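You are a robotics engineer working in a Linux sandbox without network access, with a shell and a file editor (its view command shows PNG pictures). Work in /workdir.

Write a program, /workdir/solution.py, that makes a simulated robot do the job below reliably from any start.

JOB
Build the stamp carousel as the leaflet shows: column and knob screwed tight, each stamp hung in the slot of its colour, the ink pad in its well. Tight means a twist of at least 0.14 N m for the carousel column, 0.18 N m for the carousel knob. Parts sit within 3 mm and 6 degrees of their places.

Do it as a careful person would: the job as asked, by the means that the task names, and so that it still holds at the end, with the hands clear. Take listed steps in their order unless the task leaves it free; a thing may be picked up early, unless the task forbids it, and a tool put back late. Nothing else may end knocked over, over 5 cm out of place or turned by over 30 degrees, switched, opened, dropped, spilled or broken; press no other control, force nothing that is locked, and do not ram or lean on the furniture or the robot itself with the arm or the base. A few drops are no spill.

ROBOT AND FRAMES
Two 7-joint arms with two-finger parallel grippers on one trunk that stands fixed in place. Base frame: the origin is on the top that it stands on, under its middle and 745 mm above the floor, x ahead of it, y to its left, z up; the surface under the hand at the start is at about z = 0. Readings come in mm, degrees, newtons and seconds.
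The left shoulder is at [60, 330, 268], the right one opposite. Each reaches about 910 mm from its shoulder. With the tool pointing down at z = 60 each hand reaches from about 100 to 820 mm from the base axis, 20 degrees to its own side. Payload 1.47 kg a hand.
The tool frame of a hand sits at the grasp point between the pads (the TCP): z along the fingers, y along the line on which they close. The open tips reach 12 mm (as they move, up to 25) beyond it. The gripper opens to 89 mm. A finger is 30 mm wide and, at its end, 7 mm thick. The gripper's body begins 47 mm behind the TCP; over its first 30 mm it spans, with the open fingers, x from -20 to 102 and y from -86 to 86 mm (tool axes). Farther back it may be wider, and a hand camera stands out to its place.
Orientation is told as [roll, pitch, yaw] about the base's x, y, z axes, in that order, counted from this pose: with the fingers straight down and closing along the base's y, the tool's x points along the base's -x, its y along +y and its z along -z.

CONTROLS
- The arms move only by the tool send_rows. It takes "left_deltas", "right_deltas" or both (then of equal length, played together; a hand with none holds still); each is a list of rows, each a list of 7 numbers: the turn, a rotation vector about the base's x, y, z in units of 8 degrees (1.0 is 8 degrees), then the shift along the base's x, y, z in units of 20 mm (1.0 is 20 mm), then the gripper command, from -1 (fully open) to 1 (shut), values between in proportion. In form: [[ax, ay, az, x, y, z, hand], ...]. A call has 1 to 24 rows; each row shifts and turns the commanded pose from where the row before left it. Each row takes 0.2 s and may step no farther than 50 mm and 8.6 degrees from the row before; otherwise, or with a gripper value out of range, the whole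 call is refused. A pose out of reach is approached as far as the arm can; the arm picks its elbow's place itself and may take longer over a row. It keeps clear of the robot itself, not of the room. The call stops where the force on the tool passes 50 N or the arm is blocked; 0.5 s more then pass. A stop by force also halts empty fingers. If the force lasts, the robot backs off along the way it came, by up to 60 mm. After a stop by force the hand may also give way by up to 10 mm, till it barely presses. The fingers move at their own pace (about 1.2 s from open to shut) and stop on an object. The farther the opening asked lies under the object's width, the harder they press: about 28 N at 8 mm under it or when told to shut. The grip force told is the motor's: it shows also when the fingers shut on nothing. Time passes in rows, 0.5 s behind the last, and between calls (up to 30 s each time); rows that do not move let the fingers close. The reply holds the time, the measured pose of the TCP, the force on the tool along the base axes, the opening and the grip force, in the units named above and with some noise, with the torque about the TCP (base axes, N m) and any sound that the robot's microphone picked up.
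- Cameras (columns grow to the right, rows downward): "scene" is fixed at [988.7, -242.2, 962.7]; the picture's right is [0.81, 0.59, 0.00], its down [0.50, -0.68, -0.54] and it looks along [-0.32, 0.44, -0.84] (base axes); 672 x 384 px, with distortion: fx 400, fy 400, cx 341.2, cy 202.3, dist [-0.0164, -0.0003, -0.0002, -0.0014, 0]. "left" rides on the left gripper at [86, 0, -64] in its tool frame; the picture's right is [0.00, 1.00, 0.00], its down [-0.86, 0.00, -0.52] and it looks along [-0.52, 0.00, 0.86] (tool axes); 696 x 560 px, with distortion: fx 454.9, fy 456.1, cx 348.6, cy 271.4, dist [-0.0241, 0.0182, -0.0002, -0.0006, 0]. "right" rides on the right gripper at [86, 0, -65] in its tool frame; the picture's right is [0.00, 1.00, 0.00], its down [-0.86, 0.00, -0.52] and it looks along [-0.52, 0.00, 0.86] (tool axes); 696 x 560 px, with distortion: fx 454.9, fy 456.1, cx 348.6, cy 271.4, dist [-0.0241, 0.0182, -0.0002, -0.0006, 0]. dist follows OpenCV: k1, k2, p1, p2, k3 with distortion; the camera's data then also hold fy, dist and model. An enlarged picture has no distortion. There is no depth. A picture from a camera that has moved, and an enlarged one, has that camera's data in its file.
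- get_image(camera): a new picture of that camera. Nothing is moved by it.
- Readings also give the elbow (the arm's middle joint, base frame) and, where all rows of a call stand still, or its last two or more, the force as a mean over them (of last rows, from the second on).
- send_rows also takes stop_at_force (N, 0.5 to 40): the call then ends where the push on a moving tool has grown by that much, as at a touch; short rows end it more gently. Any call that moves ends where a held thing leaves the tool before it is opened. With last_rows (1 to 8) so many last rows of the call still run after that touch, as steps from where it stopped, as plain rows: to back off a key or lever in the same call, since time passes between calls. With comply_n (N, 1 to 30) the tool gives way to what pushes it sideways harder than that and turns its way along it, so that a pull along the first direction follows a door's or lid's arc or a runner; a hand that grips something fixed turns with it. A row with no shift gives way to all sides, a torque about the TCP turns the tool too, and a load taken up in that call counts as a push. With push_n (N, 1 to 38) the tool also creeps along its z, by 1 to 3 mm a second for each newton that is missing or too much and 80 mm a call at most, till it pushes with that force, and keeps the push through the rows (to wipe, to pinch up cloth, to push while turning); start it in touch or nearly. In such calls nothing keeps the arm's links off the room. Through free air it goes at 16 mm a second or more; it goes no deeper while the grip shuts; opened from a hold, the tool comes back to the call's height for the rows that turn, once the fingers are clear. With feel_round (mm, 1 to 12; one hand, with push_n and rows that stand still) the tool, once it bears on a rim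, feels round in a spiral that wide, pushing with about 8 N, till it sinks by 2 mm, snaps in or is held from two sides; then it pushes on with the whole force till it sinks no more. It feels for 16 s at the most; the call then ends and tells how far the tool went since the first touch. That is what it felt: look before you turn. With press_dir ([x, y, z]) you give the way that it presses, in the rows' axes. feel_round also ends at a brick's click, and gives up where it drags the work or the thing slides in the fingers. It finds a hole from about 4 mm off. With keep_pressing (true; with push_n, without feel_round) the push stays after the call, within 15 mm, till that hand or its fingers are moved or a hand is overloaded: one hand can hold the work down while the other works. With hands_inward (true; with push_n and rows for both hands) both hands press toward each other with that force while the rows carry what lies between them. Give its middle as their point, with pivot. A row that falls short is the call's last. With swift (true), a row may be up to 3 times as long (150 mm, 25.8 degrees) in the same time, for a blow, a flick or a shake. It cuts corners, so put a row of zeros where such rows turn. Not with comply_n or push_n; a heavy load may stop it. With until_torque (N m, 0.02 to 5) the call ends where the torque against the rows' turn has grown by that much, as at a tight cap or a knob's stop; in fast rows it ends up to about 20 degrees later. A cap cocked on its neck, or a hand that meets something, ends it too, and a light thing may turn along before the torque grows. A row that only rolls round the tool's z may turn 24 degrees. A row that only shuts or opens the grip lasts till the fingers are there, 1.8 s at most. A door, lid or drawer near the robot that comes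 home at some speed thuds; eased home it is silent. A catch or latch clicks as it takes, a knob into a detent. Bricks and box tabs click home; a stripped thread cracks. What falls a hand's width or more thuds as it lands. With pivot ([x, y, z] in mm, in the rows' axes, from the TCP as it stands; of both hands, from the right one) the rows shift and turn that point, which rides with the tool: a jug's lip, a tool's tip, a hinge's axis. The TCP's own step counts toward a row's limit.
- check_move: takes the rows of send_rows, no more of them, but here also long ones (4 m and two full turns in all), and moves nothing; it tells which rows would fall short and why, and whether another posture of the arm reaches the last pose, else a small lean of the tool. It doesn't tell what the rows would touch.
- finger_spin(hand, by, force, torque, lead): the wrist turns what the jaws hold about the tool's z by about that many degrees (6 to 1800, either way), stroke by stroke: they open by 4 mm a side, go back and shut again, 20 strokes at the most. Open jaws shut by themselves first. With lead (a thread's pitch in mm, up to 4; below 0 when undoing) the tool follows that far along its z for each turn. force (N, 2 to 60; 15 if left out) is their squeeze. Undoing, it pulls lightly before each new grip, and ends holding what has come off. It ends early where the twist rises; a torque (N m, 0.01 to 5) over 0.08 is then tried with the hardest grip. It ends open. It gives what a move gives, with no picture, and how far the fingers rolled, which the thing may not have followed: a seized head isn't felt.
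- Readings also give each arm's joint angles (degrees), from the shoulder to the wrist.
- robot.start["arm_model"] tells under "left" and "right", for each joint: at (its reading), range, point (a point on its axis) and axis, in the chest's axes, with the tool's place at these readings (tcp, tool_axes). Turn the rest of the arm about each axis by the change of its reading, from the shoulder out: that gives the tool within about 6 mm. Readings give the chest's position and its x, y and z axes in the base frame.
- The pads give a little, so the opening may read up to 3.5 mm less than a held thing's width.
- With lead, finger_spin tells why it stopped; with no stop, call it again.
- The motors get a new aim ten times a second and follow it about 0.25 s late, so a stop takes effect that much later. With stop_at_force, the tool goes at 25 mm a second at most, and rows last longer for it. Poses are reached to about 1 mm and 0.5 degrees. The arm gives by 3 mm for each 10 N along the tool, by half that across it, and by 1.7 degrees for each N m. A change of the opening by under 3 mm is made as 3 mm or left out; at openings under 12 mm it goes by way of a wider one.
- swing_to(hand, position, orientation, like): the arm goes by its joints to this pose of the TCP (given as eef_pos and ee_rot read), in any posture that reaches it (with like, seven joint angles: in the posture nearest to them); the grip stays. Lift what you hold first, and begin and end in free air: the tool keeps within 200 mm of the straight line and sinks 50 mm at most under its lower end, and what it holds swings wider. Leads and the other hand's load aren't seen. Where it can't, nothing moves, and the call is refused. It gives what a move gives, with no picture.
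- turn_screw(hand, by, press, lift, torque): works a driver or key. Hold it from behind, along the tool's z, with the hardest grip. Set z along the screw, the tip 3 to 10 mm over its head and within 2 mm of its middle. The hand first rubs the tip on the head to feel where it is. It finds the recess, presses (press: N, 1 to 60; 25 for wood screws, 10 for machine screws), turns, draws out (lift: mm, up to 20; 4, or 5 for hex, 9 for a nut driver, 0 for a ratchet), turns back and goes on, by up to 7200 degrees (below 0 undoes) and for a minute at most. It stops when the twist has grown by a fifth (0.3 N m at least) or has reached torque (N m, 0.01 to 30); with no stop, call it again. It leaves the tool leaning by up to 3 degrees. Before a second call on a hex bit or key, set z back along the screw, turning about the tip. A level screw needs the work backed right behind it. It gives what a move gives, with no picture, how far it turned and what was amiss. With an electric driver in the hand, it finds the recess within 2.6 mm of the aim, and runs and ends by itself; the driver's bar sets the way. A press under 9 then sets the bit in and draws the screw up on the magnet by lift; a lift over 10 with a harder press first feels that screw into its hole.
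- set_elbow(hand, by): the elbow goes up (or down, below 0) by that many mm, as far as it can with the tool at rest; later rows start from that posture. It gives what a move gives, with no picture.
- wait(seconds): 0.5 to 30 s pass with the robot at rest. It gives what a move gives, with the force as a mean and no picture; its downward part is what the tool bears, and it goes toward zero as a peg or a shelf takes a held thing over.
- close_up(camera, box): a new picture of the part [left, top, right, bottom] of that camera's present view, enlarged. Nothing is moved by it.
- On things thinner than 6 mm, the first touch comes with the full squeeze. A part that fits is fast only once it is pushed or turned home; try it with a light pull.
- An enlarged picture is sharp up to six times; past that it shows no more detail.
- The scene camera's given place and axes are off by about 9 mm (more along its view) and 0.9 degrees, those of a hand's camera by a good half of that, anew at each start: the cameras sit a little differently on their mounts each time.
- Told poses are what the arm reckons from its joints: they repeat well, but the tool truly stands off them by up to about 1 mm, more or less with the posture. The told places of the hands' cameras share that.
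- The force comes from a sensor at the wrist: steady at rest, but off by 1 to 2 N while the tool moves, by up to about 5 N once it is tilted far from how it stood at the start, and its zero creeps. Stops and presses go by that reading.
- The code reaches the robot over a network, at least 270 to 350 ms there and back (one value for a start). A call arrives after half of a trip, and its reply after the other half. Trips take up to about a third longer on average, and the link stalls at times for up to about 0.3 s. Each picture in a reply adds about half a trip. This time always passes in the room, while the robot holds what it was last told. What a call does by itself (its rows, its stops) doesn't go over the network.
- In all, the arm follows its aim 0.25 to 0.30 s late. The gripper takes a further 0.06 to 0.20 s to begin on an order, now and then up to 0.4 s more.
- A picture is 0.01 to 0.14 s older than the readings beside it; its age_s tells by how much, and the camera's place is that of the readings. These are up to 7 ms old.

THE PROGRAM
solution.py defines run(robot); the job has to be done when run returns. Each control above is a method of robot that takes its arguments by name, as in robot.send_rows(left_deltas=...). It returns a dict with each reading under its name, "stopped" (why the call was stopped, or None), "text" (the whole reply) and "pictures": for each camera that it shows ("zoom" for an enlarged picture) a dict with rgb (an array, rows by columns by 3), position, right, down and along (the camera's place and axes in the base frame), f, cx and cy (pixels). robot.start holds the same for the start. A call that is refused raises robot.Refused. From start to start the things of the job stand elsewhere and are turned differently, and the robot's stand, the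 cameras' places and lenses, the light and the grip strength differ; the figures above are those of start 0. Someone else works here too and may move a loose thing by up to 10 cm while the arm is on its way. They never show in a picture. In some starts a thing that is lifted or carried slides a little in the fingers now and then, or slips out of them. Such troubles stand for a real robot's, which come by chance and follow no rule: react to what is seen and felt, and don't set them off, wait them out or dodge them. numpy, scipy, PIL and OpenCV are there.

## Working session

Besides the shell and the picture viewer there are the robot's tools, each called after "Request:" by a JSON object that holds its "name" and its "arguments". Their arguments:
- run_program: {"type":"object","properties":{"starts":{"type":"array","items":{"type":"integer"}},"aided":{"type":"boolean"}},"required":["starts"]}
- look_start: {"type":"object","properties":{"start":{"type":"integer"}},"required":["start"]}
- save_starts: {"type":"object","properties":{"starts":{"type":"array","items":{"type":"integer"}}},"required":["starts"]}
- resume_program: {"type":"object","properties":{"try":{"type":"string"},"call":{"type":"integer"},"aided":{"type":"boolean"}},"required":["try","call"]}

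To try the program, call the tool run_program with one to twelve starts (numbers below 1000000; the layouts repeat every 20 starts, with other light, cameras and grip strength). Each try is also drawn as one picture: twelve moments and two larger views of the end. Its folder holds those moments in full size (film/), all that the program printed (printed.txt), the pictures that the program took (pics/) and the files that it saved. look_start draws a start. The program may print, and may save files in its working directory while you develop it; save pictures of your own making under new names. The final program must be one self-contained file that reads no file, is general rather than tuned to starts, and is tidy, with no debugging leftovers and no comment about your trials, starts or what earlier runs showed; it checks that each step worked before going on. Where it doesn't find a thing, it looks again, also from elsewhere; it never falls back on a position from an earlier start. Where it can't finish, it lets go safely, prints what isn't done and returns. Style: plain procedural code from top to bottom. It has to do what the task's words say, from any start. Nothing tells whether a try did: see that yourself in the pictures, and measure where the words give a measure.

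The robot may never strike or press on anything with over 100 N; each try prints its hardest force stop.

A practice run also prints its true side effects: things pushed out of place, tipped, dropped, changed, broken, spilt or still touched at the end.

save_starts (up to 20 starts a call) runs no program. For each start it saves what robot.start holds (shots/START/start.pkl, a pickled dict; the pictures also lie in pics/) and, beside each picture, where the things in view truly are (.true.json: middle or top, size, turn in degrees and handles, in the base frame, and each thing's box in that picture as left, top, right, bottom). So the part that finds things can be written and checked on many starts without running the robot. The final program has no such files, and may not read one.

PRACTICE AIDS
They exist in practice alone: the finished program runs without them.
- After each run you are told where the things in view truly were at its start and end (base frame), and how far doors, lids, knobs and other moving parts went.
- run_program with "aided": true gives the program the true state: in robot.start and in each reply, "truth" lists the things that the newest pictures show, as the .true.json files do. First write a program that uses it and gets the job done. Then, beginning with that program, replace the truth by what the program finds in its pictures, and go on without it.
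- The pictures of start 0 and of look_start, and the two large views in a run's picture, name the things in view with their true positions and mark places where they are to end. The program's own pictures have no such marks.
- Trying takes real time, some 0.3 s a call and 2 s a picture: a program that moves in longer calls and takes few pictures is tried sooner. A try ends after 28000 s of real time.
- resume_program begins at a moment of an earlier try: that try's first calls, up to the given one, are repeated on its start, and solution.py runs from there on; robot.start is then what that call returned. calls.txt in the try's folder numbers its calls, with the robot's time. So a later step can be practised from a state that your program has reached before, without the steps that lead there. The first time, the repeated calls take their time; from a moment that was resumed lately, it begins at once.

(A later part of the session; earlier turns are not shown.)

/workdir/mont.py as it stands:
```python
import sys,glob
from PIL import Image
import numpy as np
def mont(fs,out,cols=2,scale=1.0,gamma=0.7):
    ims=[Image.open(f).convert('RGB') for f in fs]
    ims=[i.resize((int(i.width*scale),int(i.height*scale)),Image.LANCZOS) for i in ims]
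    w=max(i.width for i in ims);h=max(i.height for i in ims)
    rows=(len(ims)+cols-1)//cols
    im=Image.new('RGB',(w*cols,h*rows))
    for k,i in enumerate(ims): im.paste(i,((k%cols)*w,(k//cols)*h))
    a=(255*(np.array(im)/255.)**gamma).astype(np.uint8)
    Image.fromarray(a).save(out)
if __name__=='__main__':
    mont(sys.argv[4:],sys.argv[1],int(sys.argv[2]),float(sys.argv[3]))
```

View /workdir/v/a.png

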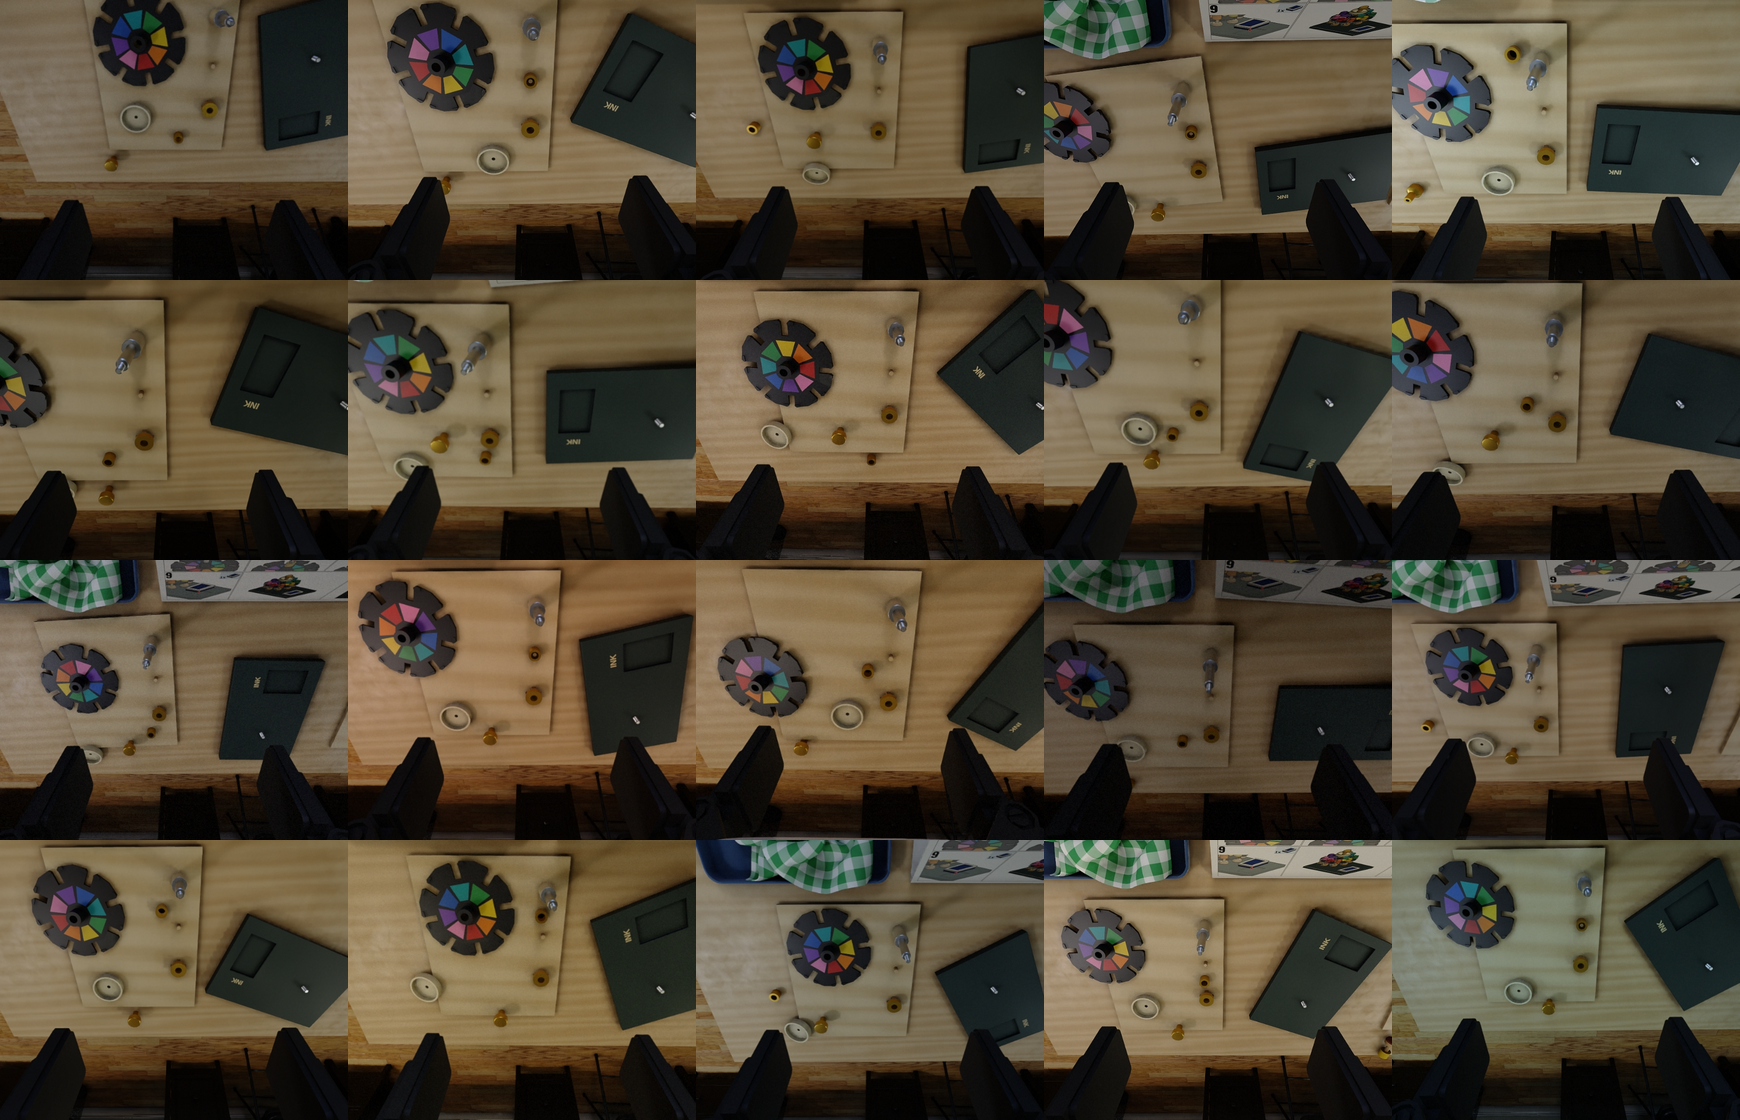

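View /workdir/v/b.png

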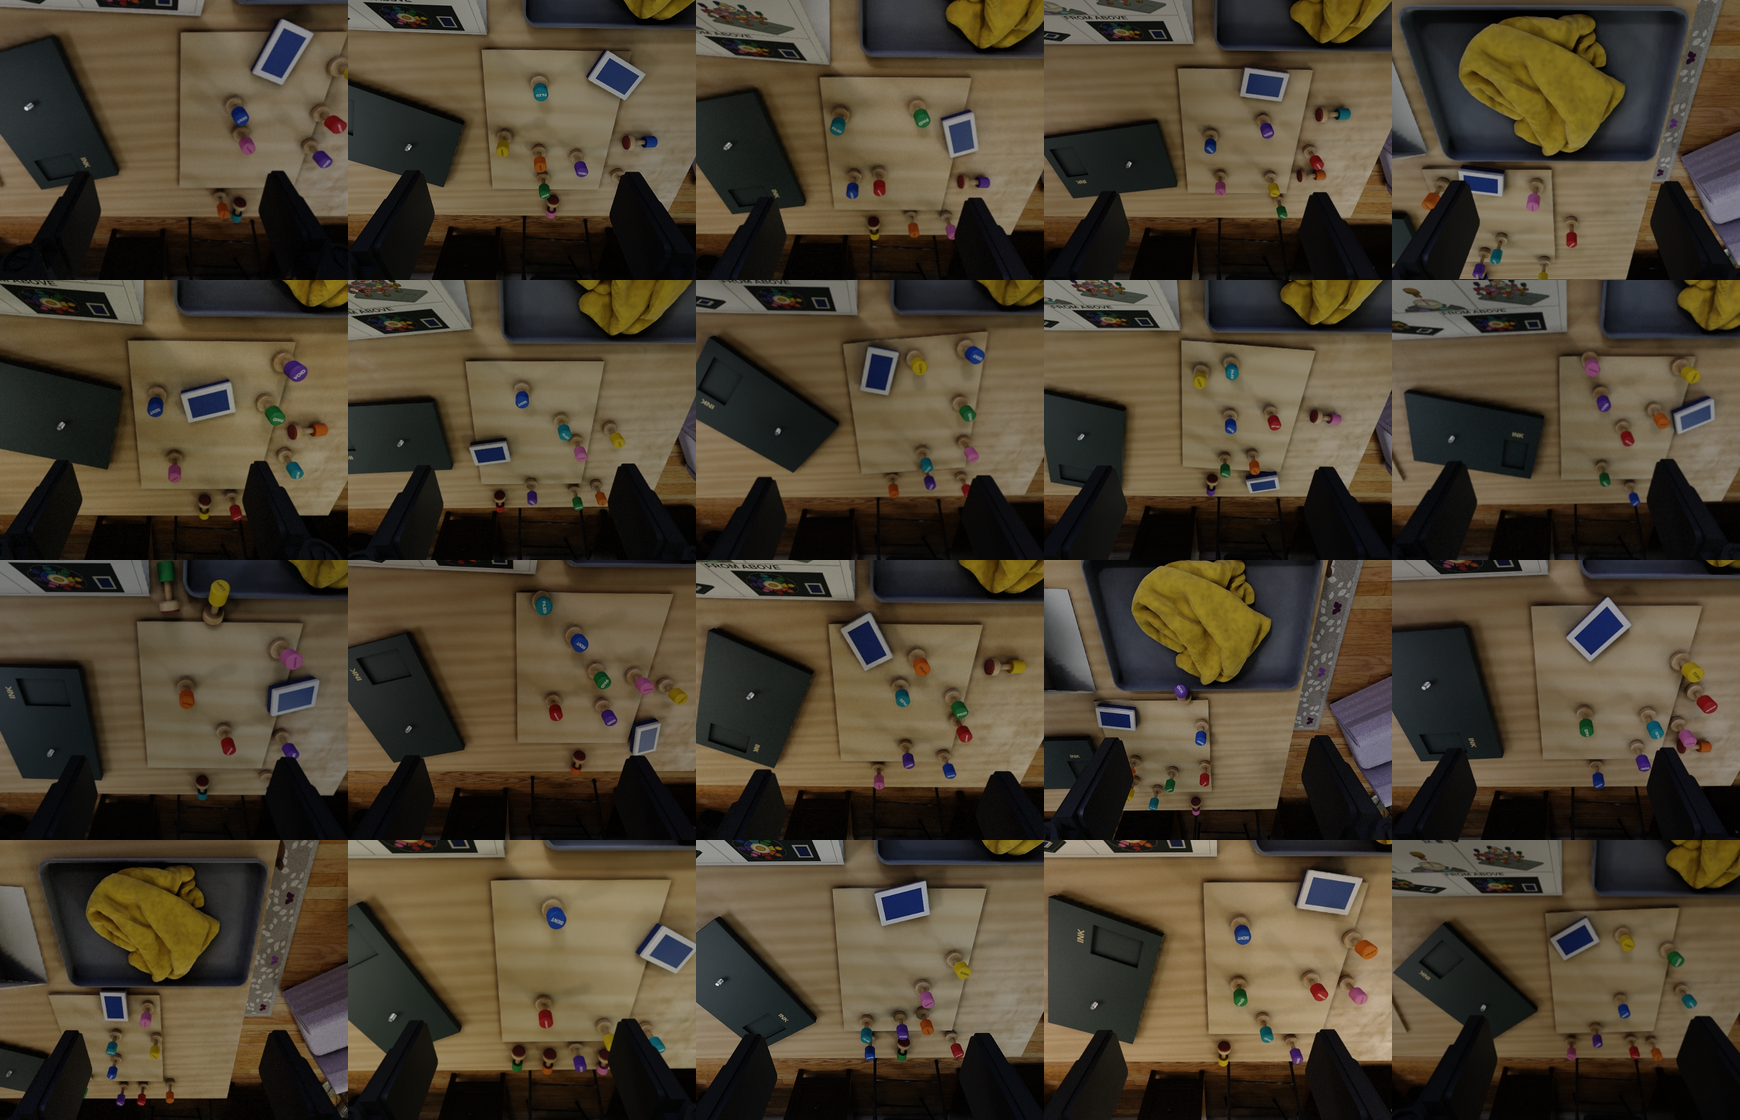

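```bash
cd /workdir; ls; cat solution.py | head -5; python3 - <<'EOF'
import pickle,numpy as np
for s in range(20):
    d=pickle.load(open(f'shots/{s}/start.pkl','rb'))
    print(s,d['left_joint angles'],d['right_joint angles'],d['left_ee_rot'],d['right_ee_rot'],d['pictures']['left']['rgb'].shape,d['pictures']['left']['cx'],d['pictures']['right']['f'], np.round(d['pictures']['right']['position']-d['right_eef_pos'],1),d['arm_model']['left']['point'][0],d['arm_model']['right']['point'][0])
EOF
```

```text
mont.py
pics
runs
shots
solution.py
start0
v
import numpy as np
def zoom(robot,cam,p,P,half):
    d=np.array(P)-p['position']
    z=d@p['along']; u=p['cx']+p['f']*(d@p['right'])/z; v=p['cy']+p['f']*(d@p['down'])/z
    h=half*p['f']/z
0 [-38.7, -18.0, 21.0, 124.8, 6.6, 72.1, 159.4] [12.0, 11.6, 24.1, 83.8, -4.7, 85.7, -144.0] [0.1, -0.1, 0.0] [-0.1, 0.0, 0.0] (560, 696, 3) 348.6 454.9 [-85.8   0.8  64.6] [60.0, 330.0, 0.0] [60.0, -330.0, 0.0]
1 [-61.0, -22.2, 28.4, 121.0, 10.6, 78.9, 143.6] [25.0, 15.3, 16.0, 90.1, -4.3, 75.2, -138.4] [0.0, -0.1, 0.1] [0.0, 0.0, -0.1] (560, 696, 3) 348.6 454.9 [-86.1   0.5  64.3] [60.0, 330.0, 0.0] [60.0, -330.0, 0.0]
2 [-49.8, -22.2, 16.6, 126.7, 6.4, 74.7, 143.9] [30.9, 9.9, 10.5, 89.5, -1.8, 80.7, -138.4] [0.0, 0.0, 0.0] [0.0, 0.0, 0.0] (560, 696, 3) 348.6 454.9 [-85.7   0.7  64.3] [60.0, 330.0, 0.0] [60.0, -330.0, 0.0]
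3 [-38.9, -22.9, 7.9, 119.9, 3.1, 82.8, 147.9] [46.0, 6.2, 4.5, 100.5, -0.5, 73.3, -129.5] [0.0, 0.0, 0.0] [0.1, 0.0, 0.1] (560, 696, 3) 348.6 454.9 [-85.8   0.3  64.5] [60.0, 330.0, 0.0] [60.0, -330.0, 0.0]
4 [-91.4, -15.6, 20.8, 126.0, 5.9, 68.7, 106.6] [39.8, 15.6, 5.0, 91.3, -1.4, 73.2, -135.0] [0.0, 0.0, 0.0] [0.0, 0.0, 0.0] (560, 696, 3) 348.6 454.9 [-85.8   0.9  64.4] [60.0, 330.0, 0.0] [60.0, -330.0, 0.0]
5 [-44.0, -18.4, 16.7, 128.8, 5.7, 68.9, 149.9] [39.8, 16.4, 5.3, 93.5, -1.6, 70.1, -134.6] [-0.1, -0.1, 0.0] [0.0, 0.0, 0.0] (560, 696, 3) 348.6 454.9 [-85.8   0.8  64.4] [60.0, 330.0, 0.0] [60.0, -330.0, 0.0]
6 [-52.1, -24.2, 14.7, 124.6, 6.0, 79.0, 140.1] [41.9, 17.9, 4.2, 90.7, -1.4, 71.4, -133.7] [0.0, 0.1, -0.2] [0.0, 0.0, 0.0] (560, 696, 3) 348.6 454.9 [-86.1   0.7  64.5] [60.0, 330.0, 0.0] [60.0, -330.0, 0.0]
7 [-44.5, -22.9, 17.8, 121.2, 6.9, 80.8, 150.9] [28.5, 6.6, 10.4, 95.6, -1.2, 77.9, -140.9] [0.0, 0.0, 0.0] [0.0, 0.0, 0.0] (560, 696, 3) 348.6 454.9 [-86.    0.6  64.3] [60.0, 330.0, 0.0] [60.0, -330.0, 0.0]
8 [-49.5, -23.8, 13.7, 119.0, 5.6, 84.2, 142.4] [34.0, 20.1, 9.7, 84.2, -3.5, 75.9, -136.0] [0.0, -0.1, 0.0] [0.0, -0.1, 0.0] (560, 696, 3) 348.6 454.9 [-85.9   0.4  64. ] [60.0, 330.0, 0.0] [60.0, -330.0, 0.0]
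9 [-40.8, -32.6, 15.2, 129.1, 8.2, 82.7, 151.0] [32.4, 12.1, 10.5, 93.6, -2.2, 74.6, -136.7] [0.0, 0.0, 0.0] [0.0, 0.0, 0.0] (560, 696, 3) 348.6 454.9 [-85.7   0.8  64.5] [60.0, 330.0, 0.0] [60.0, -330.0, 0.0]
10 [-44.2, -18.7, 16.5, 127.3, 5.5, 70.9, 149.7] [53.0, 5.6, -3.4, 91.4, 0.2, 82.9, -130.4] [0.0, 0.1, 0.0] [0.0, -0.2, 0.0] (560, 696, 3) 348.6 454.9 [-86.3   0.8  64. ] [60.0, 330.0, 0.0] [60.0, -330.0, 0.0]
11 [-64.1, -22.4, 39.0, 118.2, 14.1, 79.8, 150.2] [29.9, 8.7, 10.6, 94.7, -1.6, 76.7, -139.2] [0.0, 0.0, 0.0] [0.0, 0.0, 0.0] (560, 696, 3) 348.6 454.9 [-85.9   0.7  64.7] [60.0, 330.0, 0.0] [60.0, -330.0, 0.0]
12 [-32.8, -20.2, 3.8, 123.0, 1.4, 77.1, 150.5] [29.1, 6.6, 9.4, 101.9, -1.1, 71.6, -141.2] [0.0, -0.1, 0.0] [0.0, 0.0, 0.0] (560, 696, 3) 348.6 454.9 [-84.7   0.7  63. ] [60.0, 330.0, 0.0] [60.0, -330.0, 0.0]
13 [-64.9, -15.2, -1.0, 115.0, -0.2, 80.3, 114.3] [42.6, 2.1, 5.0, 105.0, -0.2, 72.9, -132.3] [0.0, 0.0, 0.0] [0.0, 0.0, 0.0] (560, 696, 3) 348.6 454.9 [-85.7   0.7  64.5] [60.0, 330.0, 0.0] [60.0, -330.0, 0.0]
14 [-65.3, -21.0, 37.0, 125.4, 13.1, 72.1, 145.7] [46.5, 6.6, 4.2, 94.4, -0.5, 79.1, -129.2] [0.0, 0.0, 0.0] [0.0, 0.1, 0.0] (560, 696, 3) 348.6 454.9 [-85.9   0.7  64.7] [60.0, 330.0, 0.0] [60.0, -330.0, 0.0]
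15 [-68.5, -15.2, -1.5, 114.9, -0.4, 80.3, 110.1] [35.8, 10.2, 5.5, 87.9, -1.1, 81.9, -138.6] [0.0, 0.0, 0.0] [-0.1, -0.2, -0.1] (560, 696, 3) 348.6 454.9 [-85.9   0.9  64. ] [60.0, 330.0, 0.0] [60.0, -330.0, 0.0]
16 [-27.2, -15.2, 5.1, 127.3, 1.5, 67.5, 157.0] [28.4, 7.4, 11.1, 94.4, -1.5, 78.3, -140.3] [0.1, -0.3, -0.2] [0.0, 0.0, 0.0] (560, 696, 3) 348.6 454.9 [-85.7   0.7  64.2] [60.0, 330.0, 0.0] [60.0, -330.0, 0.0]
17 [-30.4, -18.1, 4.8, 120.4, 1.5, 77.7, 153.8] [80.7, -7.6, -35.6, 108.1, -4.6, 78.0, -133.8] [0.0, 0.0, 0.0] [0.1, -0.1, 0.0] (560, 696, 3) 348.6 454.9 [-85.8   0.2  64. ] [60.0, 330.0, 0.0] [60.0, -330.0, 0.0]
18 [-53.4, -21.4, 29.2, 124.3, 10.6, 74.9, 151.3] [32.5, 4.2, 17.1, 93.9, -1.3, 82.0, -130.3] [0.0, 0.0, 0.0] [0.0, 0.0, 0.0] (560, 696, 3) 348.6 454.9 [-85.8   0.3  64.1] [60.0, 330.0, 0.0] [60.0, -330.0, 0.0]
19 [-45.2, -30.6, 14.0, 123.9, 7.1, 85.9, 146.4] [26.3, 8.3, 14.0, 88.6, -2.0, 83.4, -139.5] [0.0, 0.0, 0.0] [-0.1, 0.1, -0.1] (560, 696, 3) 348.6 454.9 [-85.6   0.9  64.7] [60.0, 330.0, 0.0] [60.0, -330.0, 0.0]
```

```bash
cd /workdir; mkdir -p dev; cat > dev/m0.py <<'EOF'
import numpy as np, pickle, time
from scipy.spatial.transform import Rotation as Rot
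R0=np.diag([-1.,1,-1])
SH={'left':np.array([60,330,268.]),'right':np.array([60,-330,268.])}
S={}
def rv(v): return Rot.from_rotvec(v,degrees=True).as_matrix()
def call(name,**k):
    t=time.time()
    r=getattr(S['robot'],name)(**k)
    if 'left_eef_pos' in r: S['r']=r
    S['log'].append((name,k,{a:b for a,b in r.items() if a!='pictures'}))
    return r
def pose(h):
    r=S['r']
    return np.array(r[h+'_eef_pos']),Rot.from_euler('xyz',r[h+'_ee_rot'],degrees=True).as_matrix()@R0
def az(h,p): return np.degrees(np.arctan2(p[1]-SH[h][1],p[0]-SH[h][0]))
def split(R):
    z=R[:,2]; ax=np.cross([0,0,-1],z); n=np.linalg.norm(ax)
    t=ax/n*np.degrees(np.arctan2(n,-z[2])) if n>1e-9 else np.zeros(3)
    M=rv(t).T@R@R0
    return t,np.degrees(np.arctan2(M[1,0],M[0,0]))
def ori(yaw,t=(0,0,0)): return rv(np.array(t,float))@rv([0,0,yaw])@R0
def unwrap(h,p,yaw):
    a=az(h,p); return a-180+((yaw-a)%360-180)
def goto(h,p,R,g=None,step=40,**k):
    p0,Ra=pose(h); p=np.array(p,float)
    if g is not None: S['g'][h]=g
    t0,y0=split(Ra); t1,y1=split(R)
    y0=unwrap(h,p0,y0); y1=unwrap(h,p,y1)
    n=max(1,int(np.ceil(np.linalg.norm(p-p0)/step)),int(np.ceil((abs(y1-y0)+np.linalg.norm(t1-t0))/8)))
    rows=[];Rp=Ra
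    for i in range(1,n+1):
        f=i/n; Rn=ori(y0+f*(y1-y0),t0+f*(t1-t0))
        rows.append([*(Rot.from_matrix(Rn@Rp.T).as_rotvec(degrees=True)/8),*((p-p0)/n/20),S['g'][h]]); Rp=Rn
    rows=[[float(x) for x in r] for r in rows]
    for i in range(0,n,24):
        r=call('send_rows',**{h+'_deltas':rows[i:i+24]},**k)
        if r['stopped']: break
    q,Q=pose(h)
    print('goto',h,np.round(p,1),'err',np.round(q-p,1),np.round(Rot.from_matrix(Q@R.T).as_rotvec(degrees=True),1),'F',r[h+'_wrist_force'],r[h+'_moment'],'open',r[h+'_opening'],'j',r[h+'_joint angles'],r['stopped'] or '')
    return r
def grip(h,mm):
    S['g'][h]=float(np.clip(1-2*mm/89,-1,1))
    r=call('send_rows',**{h+'_deltas':[[0,0,0,0,0,0,S['g'][h]]]})
    print('grip',mm,r[h+'_opening'],r[h+'_grip_force'],r[h+'_wrist_force'],r['stopped'])
    return r
def pic(c): return call('get_image',camera=c)['pictures'][c]
def zoom(cam,p,P,half):
    d=np.array(P)-p['position']
    z=d@p['along']; u=p['cx']+p['f']*(d@p['right'])/z; v=p['cy']+p['f']*(d@p['down'])/z
    h=half*p['f']/z
    H,W=p['rgb'].shape[:2]
    b=[max(0,int(u-h)),max(0,int(v-h)),min(W,int(u+h)),min(H,int(v+h))]
    if b[2]-b[0]<8 or b[3]-b[1]<8: return None
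    return call('close_up',camera=cam,box=b)['pictures']['zoom']
def truth(n):
    return next(t for t in S['T'] if n in t['name'])
def run(robot):
    S.update(robot=robot,r=robot.start,g={'left':-1,'right':-1},log=[],T=robot.start.get('truth'))
    t=time.time()
    try: main()
    finally:
        pickle.dump(S['log'],open('log.pkl','wb')); print('real',time.time()-t)
EOF
cat > dev/e1.py <<'EOF'
def main():
    h='right'
    b=np.array(truth('base')['centre'],float)
    for yaw in (0,-70,-140,-200):
        R=ori(yaw)
        goto(h,b*[1,1,0]+[0,0,260]+R[:,0]*60,R); p=pic(h); zoom(h,p,b,140)
    for name,half in (('column',75),('ring',35),('wheel',90),('sleeve',25),('dish',40),('knob',30)):
        c=np.array(truth(name)['centre'],float)
        for yaw in (-170,-80):
            R=ori(yaw)
            goto(h,c*[1,1,0]+[0,0,190 if name in('column','wheel') else 170]+R[:,0]*(110 if name=='column' else 60),R); p=pic(h); zoom(h,p,c,half)
    h='left'
    goto('right',[500,-200,300],ori(-60))
    for name,half in (('red',45),('purple',45),('ink',55)):
        c=np.array(truth(name)['centre'],float)
        for yaw in (0,-90):
            R=ori(yaw)
            goto(h,c*[1,1,0]+[0,0,150]+R[:,0]*90,R); p=pic(h); zoom(h,p,c,half)
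    R=ori(-180)
    goto(h,[520,260,330],R); p=pic(h); zoom(h,p,[330,360,50],70)
    print(S['r']['text'])
EOF
cat dev/m0.py dev/e1.py > solution.py
```

```text
(no output)
```

Request:
{"name": "run_program", "arguments": {"starts": [2], "aided": true}}

```text
start 2: the program ran to its end; ended at 91 s after 71 calls; force stops 0; side effects: none; picture: runs/004_start2/film.png
truly, at the start (base frame, mm): stamp carousel base middle [553.0, 268.0, 16.0], turned 10.0 degrees; bearing ring middle [590.0, 20.0, 21.0], turned 0.0 degrees; red office stamp middle [577.0, 532.0, 38.0], turned -155.0 degrees; orange office stamp middle [705.0, 608.0, 30.0], turned 177.0 degrees; yellow office stamp middle [749.0, 525.0, 13.0], turned -89.0 degrees; green office stamp middle [437.0, 592.0, 38.0], turned -56.0 degrees; teal office stamp middle [451.0, 466.0, 38.0], turned 59.0 degrees; blue office stamp middle [584.0, 483.0, 38.0], turned -172.0 degrees; purple office stamp middle [603.0, 726.0, 13.0], turned -167.0 degrees; pink office stamp middle [711.0, 690.0, 30.0], turned -21.0 degrees; slotted wheel middle [472.0, -103.0, 22.0], turned 100.0 degrees; spacer sleeve middle [587.0, -223.0, 8.0], turned 64.0 degrees; clip dish middle [701.0, -114.0, 13.0], turned -167.0 degrees; blue ink pad tin middle [487.0, 672.0, 18.0], turned 110.0 degrees; carousel column middle [435.0, 20.0, 67.0], turned 0.0 degrees; carousel knob middle [603.0, -101.0, 24.0], turned -169.0 degrees
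truly, at the end (base frame, mm): stamp carousel base middle [553.0, 268.0, 16.0], turned 10.0 degrees; bearing ring middle [590.0, 20.0, 21.0], turned 0.0 degrees; red office stamp middle [578.0, 532.0, 38.0], turned -155.0 degrees; orange office stamp middle [705.0, 608.0, 30.0], turned 177.0 degrees; yellow office stamp middle [749.0, 525.0, 13.0], turned -89.0 degrees; green office stamp middle [438.0, 592.0, 38.0], turned -55.0 degrees; teal office stamp middle [452.0, 466.0, 38.0], turned 59.0 degrees; blue office stamp middle [585.0, 483.0, 38.0], turned -171.0 degrees; purple office stamp middle [603.0, 726.0, 13.0], turned -167.0 degrees; pink office stamp middle [711.0, 690.0, 30.0], turned -21.0 degrees; slotted wheel middle [472.0, -103.0, 22.0], turned 100.0 degrees; spacer sleeve middle [587.0, -223.0, 8.0], turned 64.0 degrees; clip dish middle [701.0, -114.0, 13.0], turned -167.0 degrees; blue ink pad tin middle [487.0, 672.0, 18.0], turned 110.0 degrees; carousel column middle [435.0, 20.0, 67.0], turned 0.0 degrees; carousel knob middle [603.0, -101.0, 24.0], turned -169.0 degrees
4] F [-0.4, 0.4, 0.2] [-0.06, -0.06, 0.0] open 88.9 j [34.4, 40.0, -19.0, 71.5, 12.6, 70.5, 5.7] 
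goto right [592.6 -41.9 170. ] err [ 0.6 -1.2  0.6] [-0.2  0.1  0.4] F [0.3, -0.3, -0.2] [0.03, 0.03, 0.0] open 88.9 j [29.3, 29.1, -1.2, 87.0, 0.4, 64.1, -72.3] 
goto right [ 500. -200.  300.] err [-0.5 -0.2 -0.1] [ 0.  -0.2 -0.3] F [-0.3, -0.3, -0.1] [0.02, -0.05, 0.0] open 88.9 j [19.9, -4.3, -3.3, 110.0, -0.3, 74.1, -103.0] 
goto left [487. 532. 150.] err [ 0.2 -0.8 -0.6] [0.  0.1 0. ] F [-0.2, -0.2, -0.1] [0.02, -0.02, 0.0] open 88.9 j [-47.1, 6.4, 22.4, 123.5, -3.2, 50.7, 157.1] 
goto left [577. 622. 150.] err [0.5 1.7 0. ] [-0.1  0.  -0.1] F [0.3, 0.4, -0.5] [-0.05, 0.05, 0.0] open 88.9 j [-53.1, 31.2, 29.4, 91.7, -16.7, 61.6, 70.7] 
goto left [513. 726. 150.] err [-0.7 -0.7  0.1] [-0.2 -0.2  0.2] F [0.3, -0.1, -0.2] [0.01, 0.04, -0.01] open 88.9 j [-51.1, 29.6, 12.3, 90.4, -6.6, 60.6, 143.1] 
goto left [603. 816. 150.] err [-12.9 -10.6   4.3] [ 0.1 -0.5 12. ] F [0.6, -1.2, -0.3] [0.13, 0.09, 0.01] open 88.9 j [-46.9, 65.3, 18.8, 29.1, -16.8, 86.4, 64.2] stopped in row 12 (left hand): the arm was blocked (upper arm on something outside); the commanded pose is now the measured one
goto left [621. 690. 150.] err [-0.5  1.5 -0.3] [0.3 0.1 0.3] F [0.0, 0.0, -0.1] [-0.01, 0.01, 0.01] open 88.9 j [-38.4, 44.6, 9.4, 65.7, -7.4, 70.1, 151.1] 
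goto left [711. 780. 150.] err [-58.3 -56.9  -1.1] [ 0.   0.1 56.4] F [0.2, -0.3, -0.5] [0.04, 0.04, 0.01] open 88.9 j [-36.5, 66.6, 12.2, 26.9, -11.2, 87.1, 115.4] 
goto left [520. 260. 330.] err [ 0.1  0.  -0.6] [-0.  -0.2 -0.3] F [0.0, -0.1, -0.1] [0.01, 0.02, 0.0] open 88.9 j [-26.0, -3.5, 33.5, 103.5, 1.9, 79.2, 6.9] 
time: 90.0
left_eef_pos: [520.1, 260.0, 329.4]
left_ee_rot: [0.0, 0.2, 179.7]
left_wrist_force: [0.0, -0.1, -0.1]
left_moment: [0.01, 0.02, 0.0]
left_opening: 88.9
left_grip_force: 0.1
left_joint angles: [-26.0, -3.5, 33.5, 103.5, 1.9, 79.2, 6.9]
left_elbow: [96.1, 315.0, 562.9]
right_eef_pos: [500.0, -200.2, 300.4]
right_ee_rot: [0.0, -0.2, -60.2]
right_wrist_force: [0.2, -0.2, 0.0]
right_moment: [0.03, 0.03, -0.01]
right_opening: 88.9
right_grip_force: 0.0
right_joint angles: [19.9, -4.0, -3.3, 109.5, -0.4, 74.5, -103.0]
right_elbow: [90.9, -322.0, 564.0]
left joints allow a turn about the tool's z of: [180.0, -170.0]
chest position: [0.1, -0.1, 268.2]
chest axes: [[1.0, 0.0, 0.0], [0.0, 1.0, 0.0], [0.0, 0.0, 1.0]]
hardest press of base, trunk or arm so far: 43 N
stops so far: 1
real 97.01862502098083
```

```bash
cd /workdir; ls runs/004_start2 runs/004_start2/film; head -20 runs/004_start2/printed.txt; ls runs/004_start2/pics | grep png | tr '\n' ' '
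```

```text
runs/004_start2:
calls.txt
film
film.png
log.pkl
pics
printed.txt
solution.py

runs/004_start2/film:
00_0s.png
01_6s.png
02_15s.png
03_32s.png
04_40s.png
05_48s.png
06_56s.png
07_63s.png
08_70s.png
09_84s.png
10_90s.png
11_91s.png
goto right [493. 268. 260.] err [ -9.6 -75.8  18.9] [ 0.1 -0.1 -0.1] F [-0.1, 0.0, 0.5] [-0.02, -0.02, -0.01] open 88.9 j [48.6, 57.5, 11.9, 21.4, -10.2, 101.3, -126.9] 
goto right [532.5 324.4 260. ] err [ -49.  -132.2   17. ] [ 0.   0.  69.5] F [0.1, -0.4, 0.2] [0.06, 0.01, 0.0] open 88.9 j [48.6, 57.6, 11.9, 21.4, -10.2, 101.3, -126.5] 
goto right [599.  306.6 260. ] err [-114.9 -114.    17.3] [ -0.2  -0.3 137.5] F [0.0, 0.0, 0.3] [-0.01, -0.01, -0.01] open 88.9 j [48.9, 58.6, 11.4, 19.6, -10.0, 101.9, -124.7] 
goto right [609.4 247.5 260. ] err [-120.9  -54.2   14.3] [   1.     0.5 -174.2] F [-0.3, -0.3, 0.1] [0.04, -0.04, -0.01] open 88.9 j [48.8, 57.4, 9.3, 22.4, -8.2, 99.8, -113.4] 
goto right [543.3  39.1 190. ] err [-0.5  0.1  0.8] [-0.1 -0.2 -0. ] F [-0.2, 0.1, 0.3] [-0.02, -0.03, 0.01] open 88.9 j [53.7, 30.0, -21.3, 84.6, 11.2, 67.4, 20.7] 
goto right [415.9 128.3 190. ] err [-0.6 -0.4 -1.1] [-0.2 -0.2  0.1] F [0.1, -0.2, -0.1] [0.03, 0.02, -0.01] open 88.9 j [56.0, 22.9, -4.5, 93.4, 1.6, 63.8, -48.9] 
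goto right [649.1  30.4 170. ] err [0.6 0.5 0. ] [ 0.4 -0.1 -0.2] F [0.1, -0.2, 0.2] [0.01, 0.01, 0.0] open 88.9 j [40.7, 53.3, -20.4, 49.2, 16.8, 79.5, 15.2] 
goto right [579.6  79.1 170. ] err [ 0.  -0.2  0.2] [ 0.1 -0.2  0.1] F [-0.2, 0.0, 0.0] [-0.03, -0.03, 0.0] open 88.9 j [42.0, 42.0, -6.1, 66.5, 4.3, 71.4, -64.1] 
goto right [531.1 -92.6 190. ] err [ 0.2 -0.1 -0.1] [-0.   0.1 -0.1] F [0.1, 0.2, 0.1] [-0.04, 0.02, 0.0] open 88.9 j [47.4, 14.0, -22.6, 107.1, 6.2, 60.2, 12.5] 
goto right [461.6 -43.9 190. ] err [0.5 0.2 0.5] [-0.1 -0.3  0.3] F [-0.1, -0.3, 0.0] [0.03, -0.02, 0.01] open 88.9 j [45.0, 6.6, -9.8, 115.5, 1.0, 57.8, -65.6] 
goto right [ 646.1 -212.6  170. ] err [-0.3 -0.4 -0.6] [ 0.6  0.1 -0.4] F [-0.5, -0.4, 0.1] [0.05, -0.09, 0.0] open 88.9 j [34.5, 30.5, -29.7, 89.5, 16.8, 64.4, -8.7] 
goto right [ 576.6 -163.9  170. ] err [-0.3  0.2  0.2] [ 0.4 -0.1  0.4] F [-0.2, -0.2, -0.2] [0.02, -0.03, 0.0] open 88.9 j [31.7, 17.2, -15.5, 105.5, 5.8, 57.7, -86.6] 
goto right [ 760.1 -103.6  170. ] err [-27.7  -8.9  -0.4] [ 0.1  0.1 12.8] F [-0.4, 0.2, -0.1] [-0.04, -0.06, -0.01] open 88.9 j [21.5, 68.9, -21.9, 19.7, 20.4, 92.8, -8.5] 
goto right [690.6 -54.9 170. ] err [ 0.2 -0.4 -0.8] [0.1 0.  0.3] F [0.0, -0.5, -0.1] [0.08, -0.01, 0.0] open 88.9 j [24.4, 51.0, -1.8, 51.1, 1.5, 77.9, -77.4] 
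goto right [662.1 -90.6 170. ] err [-0.9  1.5  0.5] [-0.2 -0.  -0.4] F [-0.4, 0.4, 0.2] [-0.06, -0.06, 0.0] open 88.9 j [34.4, 40.0, -19.0, 71.5, 12.6, 70.5, 5.7] 
goto right [592.6 -41.9 170. ] err [ 0.6 -1.2  0.6] [-0.2  0.1  0.4] F [0.3, -0.3, -0.2] [0.03, 0.03, 0.0] open 88.9 j [29.3, 29.1, -1.2, 87.0, 0.4, 64.1, -72.3] 
goto right [ 500. -200.  300.] err [-0.5 -0.2 -0.1] [ 0.  -0.2 -0.3] F [-0.3, -0.3, -0.1] [0.02, -0.05, 0.0] open 88.9 j [19.9, -4.3, -3.3, 110.0, -0.3, 74.1, -103.0] 
goto left [487. 532. 150.] err [ 0.2 -0.8 -0.6] [0.  0.1 0. ] F [-0.2, -0.2, -0.1] [0.02, -0.02, 0.0] open 88.9 j [-47.1, 6.4, 22.4, 123.5, -3.2, 50.7, 157.1] 
goto left [577. 622. 150.] err [0.5 1.7 0. ] [-0.1  0.  -0.1] F [0.3, 0.4, -0.5] [-0.05, 0.05, 0.0] open 88.9 j [-53.1, 31.2, 29.4, 91.7, -16.7, 61.6, 70.7] 
goto left [513. 726. 150.] err [-0.7 -0.7  0.1] [-0.2 -0.2  0.2] F [0.3, -0.1, -0.2] [0.01, 0.04, -0.01] open 88.9 j [-51.1, 29.6, 12.3, 90.4, -6.6, 60.6, 143.1] 
000_left.png 000_right.png 000_scene.png 002_right.png 003_zoom.png 005_right.png 006_zoom.png 009_right.png 010_zoom.png 013_right.png 014_zoom.png 017_right.png 018_zoom.png 020_right.png 021_zoom.png 024_right.png 025_zoom.png 027_right.png 028_zoom.png 031_right.png 032_zoom.png 034_right.png 035_zoom.png 038_right.png 039_zoom.png 041_right.png 042_zoom.png 045_right.png 046_zoom.png 048_right.png 049_zoom.png 052_right.png 053_zoom.png 055_right.png 056_zoom.png 060_left.png 061_zoom.png 064_left.png 065_zoom.png 067_left.png 068_zoom.png 071_left.png 072_zoom.png 074_left.png 075_zoom.png 078_left.png 079_zoom.png 082_left.png 083_zoom.png 
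```

View /workdir/runs/004_start2/film.png

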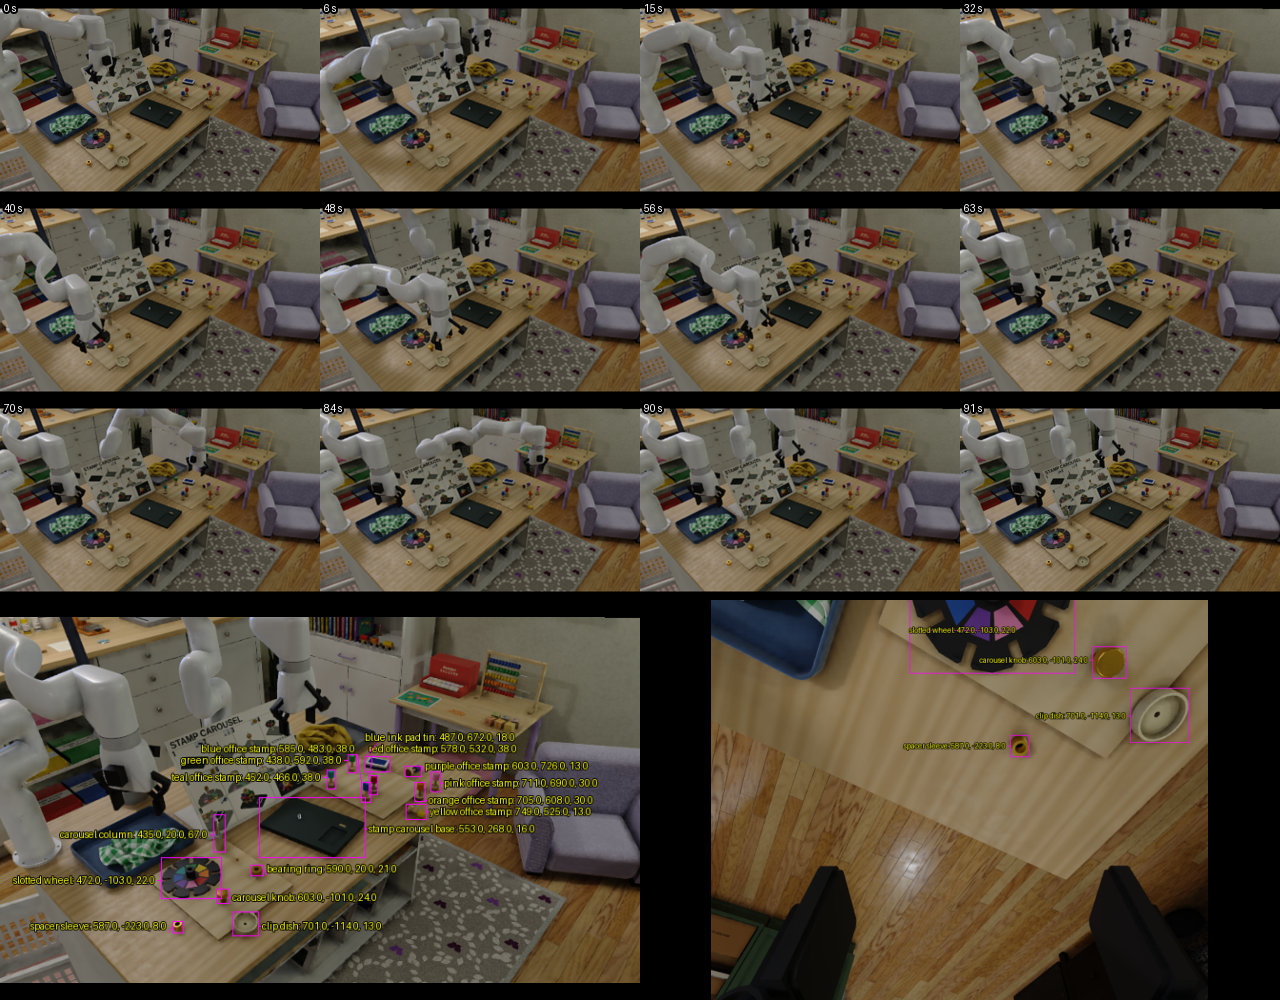

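```bash
cd /workdir; P=runs/004_start2/pics; python3 mont.py v/a.png 4 0.62 $P/018_zoom.png $P/025_zoom.png $P/032_zoom.png $P/039_zoom.png $P/049_zoom.png $P/053_zoom.png $P/061_zoom.png $P/068_zoom.png $P/075_zoom.png $P/082_left.png $P/083_zoom.png $P/021_zoom.png; cat $P/018_zoom.json
```

```text
{"position": [627.0, 53.3, 255.1], "right": [0.1717, -0.9851, 0.0019], "down": [-0.8457, -0.1464, 0.5133], "along": [-0.5054, -0.0897, -0.8582], "f": 974.8, "cx": 350.0, "cy": 17.9, "age_s": 0.047}
```

View /workdir/v/a.png

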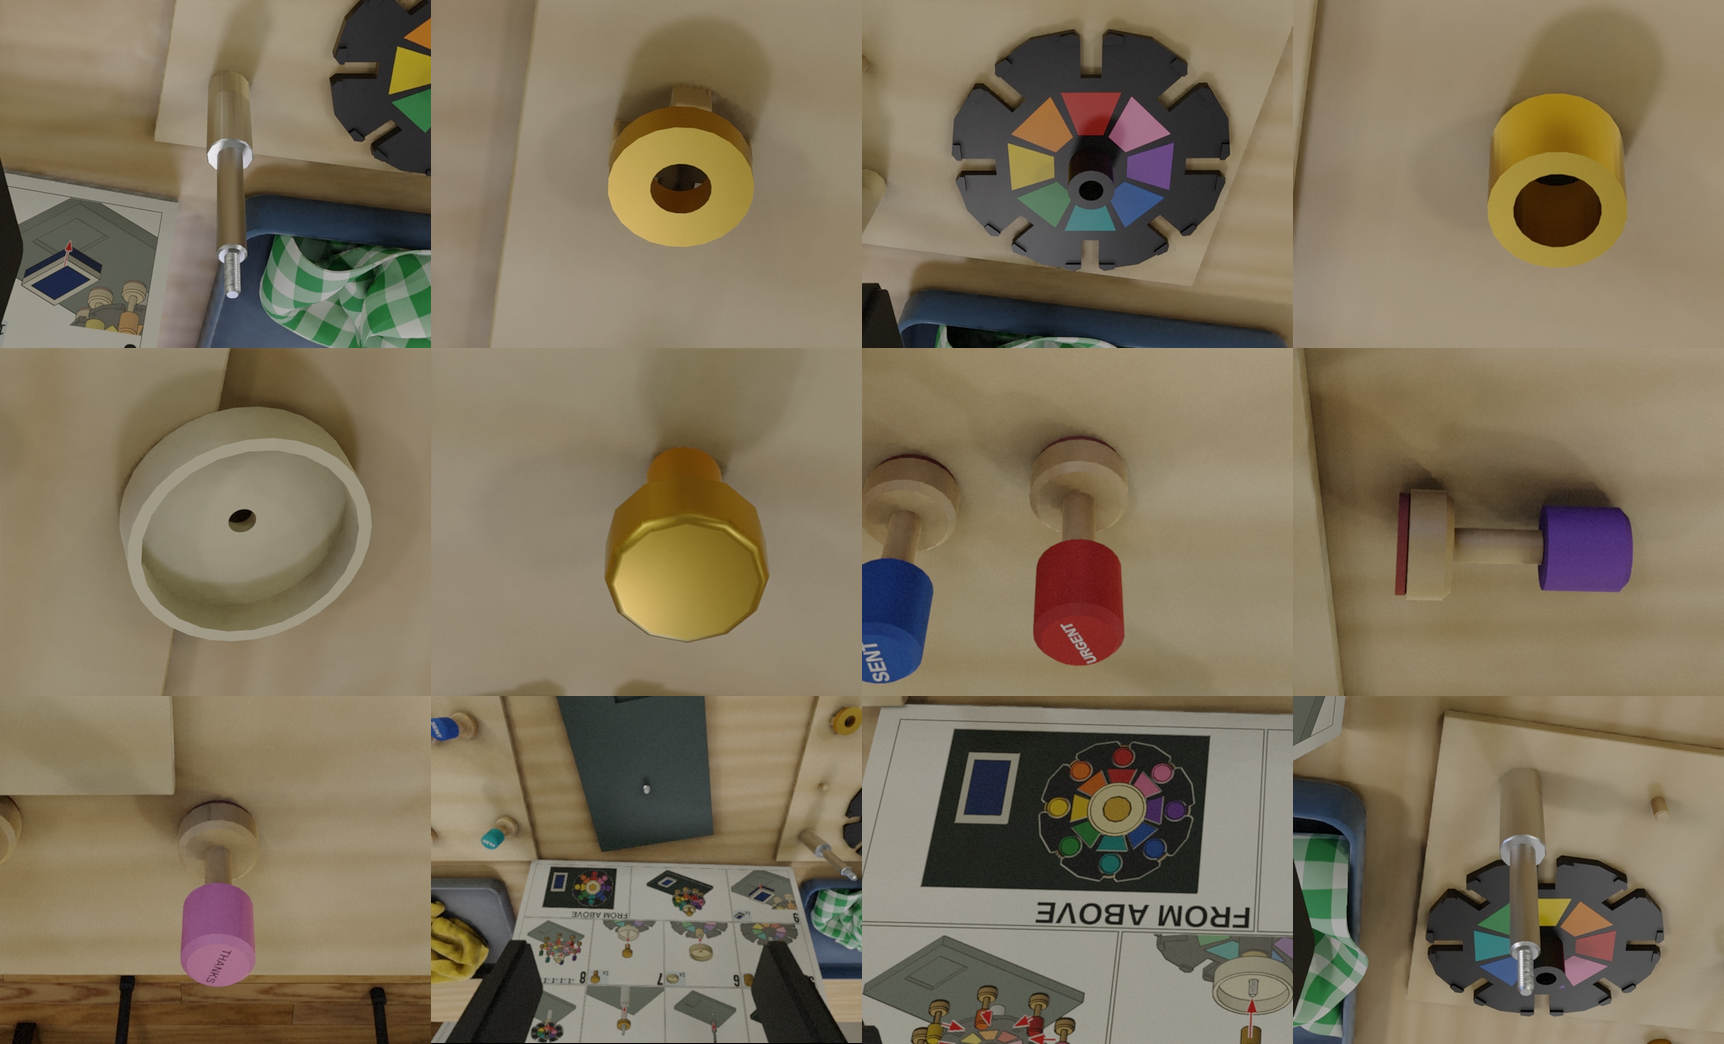

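```bash
cd /workdir; cat > dev/u.py <<'EOF'
import numpy as np, json, cv2, pickle, glob
from PIL import Image
def load(f):
    p=json.load(open(f[:-4]+'.json'))
    p={k:(np.array(v) if isinstance(v,list) else v) for k,v in p.items()}
    p['rgb']=np.array(Image.open(f).convert('RGB')); return p
def proj(p,P):
    d=np.asarray(P,float)-p['position']; z=d@p['along']; x=d@p['right']/z; y=d@p['down']/z
    if 'dist' in p:
        k1,k2,p1,p2,k3=p['dist']; r=x*x+y*y; g=1+k1*r+k2*r*r+k3*r**3
        x,y=x*g+2*p1*x*y+p2*(r+2*x*x),y*g+p1*(r+2*y*y)+2*p2*x*y
    return np.stack([p['cx']+p['f']*x,p['cy']+p.get('fy',p['f'])*y],-1)
def ray(p,uv):
    d=p['along']+p['right']*(uv[0]-p['cx'])/p['f']+p['down']*(uv[1]-p['cy'])/p.get('fy',p['f'])
    return d/np.linalg.norm(d)
def tri(obs):
    A=np.zeros((3,3));b=np.zeros(3)
    for p,uv in obs:
        d=ray(p,uv);M=np.eye(3)-np.outer(d,d);A+=M;b+=M@p['position']
    return np.linalg.solve(A,b)
def onz(p,uv,z):
    d=ray(p,uv); return p['position']+d*(z-p['position'][2])/d[2]
def gam(a,g=0.7): return (255*(np.clip(a,0,255)/255.)**g).astype(np.uint8)
EOF
python3 - <<'EOF'
import sys; sys.path.insert(0,'dev')
from u import *
# draw a guessed leaflet on the scene views
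p=load('runs/002_start2/pics/004_zoom.json'[:-5]+'.png'); q=load('runs/002_start2/pics/005_zoom.png'); r=load('runs/002_start2/pics/006_zoom.png'); s=load('runs/002_start2/pics/007_zoom.png')
bl=onz(r,(303,366),0); br=onz(s,(533,228),0); foot=onz(r,(115,212),0)
print(bl,br,foot)
e=(br-bl)/np.linalg.norm(br-bl)
# top corners lie in the planes through the bottom corners normal to e
for c,pp,uv in ((bl,p,(140,137)),(br,q,(428,40))):
    d=ray(pp,uv); t=((c-pp['position'])@e)/(d@e); print(pp['position']+t*d)
ims=[]
for k in range(20):
    d=pickle.load(open(f'shots/{k}/start.pkl','rb'))['pictures']['scene']
    a=gam(d['rgb']).copy()
    pts=proj(d,np.array([[378,60,0],[378,450,0],[238,450,290],[238,60,290]]))
    cv2.polylines(a,[pts.astype(np.int32)],True,(255,0,0),1)
    c=pts.mean(0).astype(int); x0=np.clip(c[0]-110,0,672-220); y0=np.clip(c[1]-110,0,384-220)
    ims.append(cv2.resize(a[y0:y0+220,x0:x0+220],(300,300)))
Image.fromarray(np.vstack([np.hstack(ims[i*5:i*5+5]) for i in range(4)])).save('v/a.png')
EOF
```

```text
[359.63657666  37.09649813   0.        ] [396.22989765 454.99442772   0.        ] [172.43027303  51.95283236   0.        ]
[206.28249759  50.52498065 258.56676705]
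[243.89564158 468.33360922 259.02167572]
```

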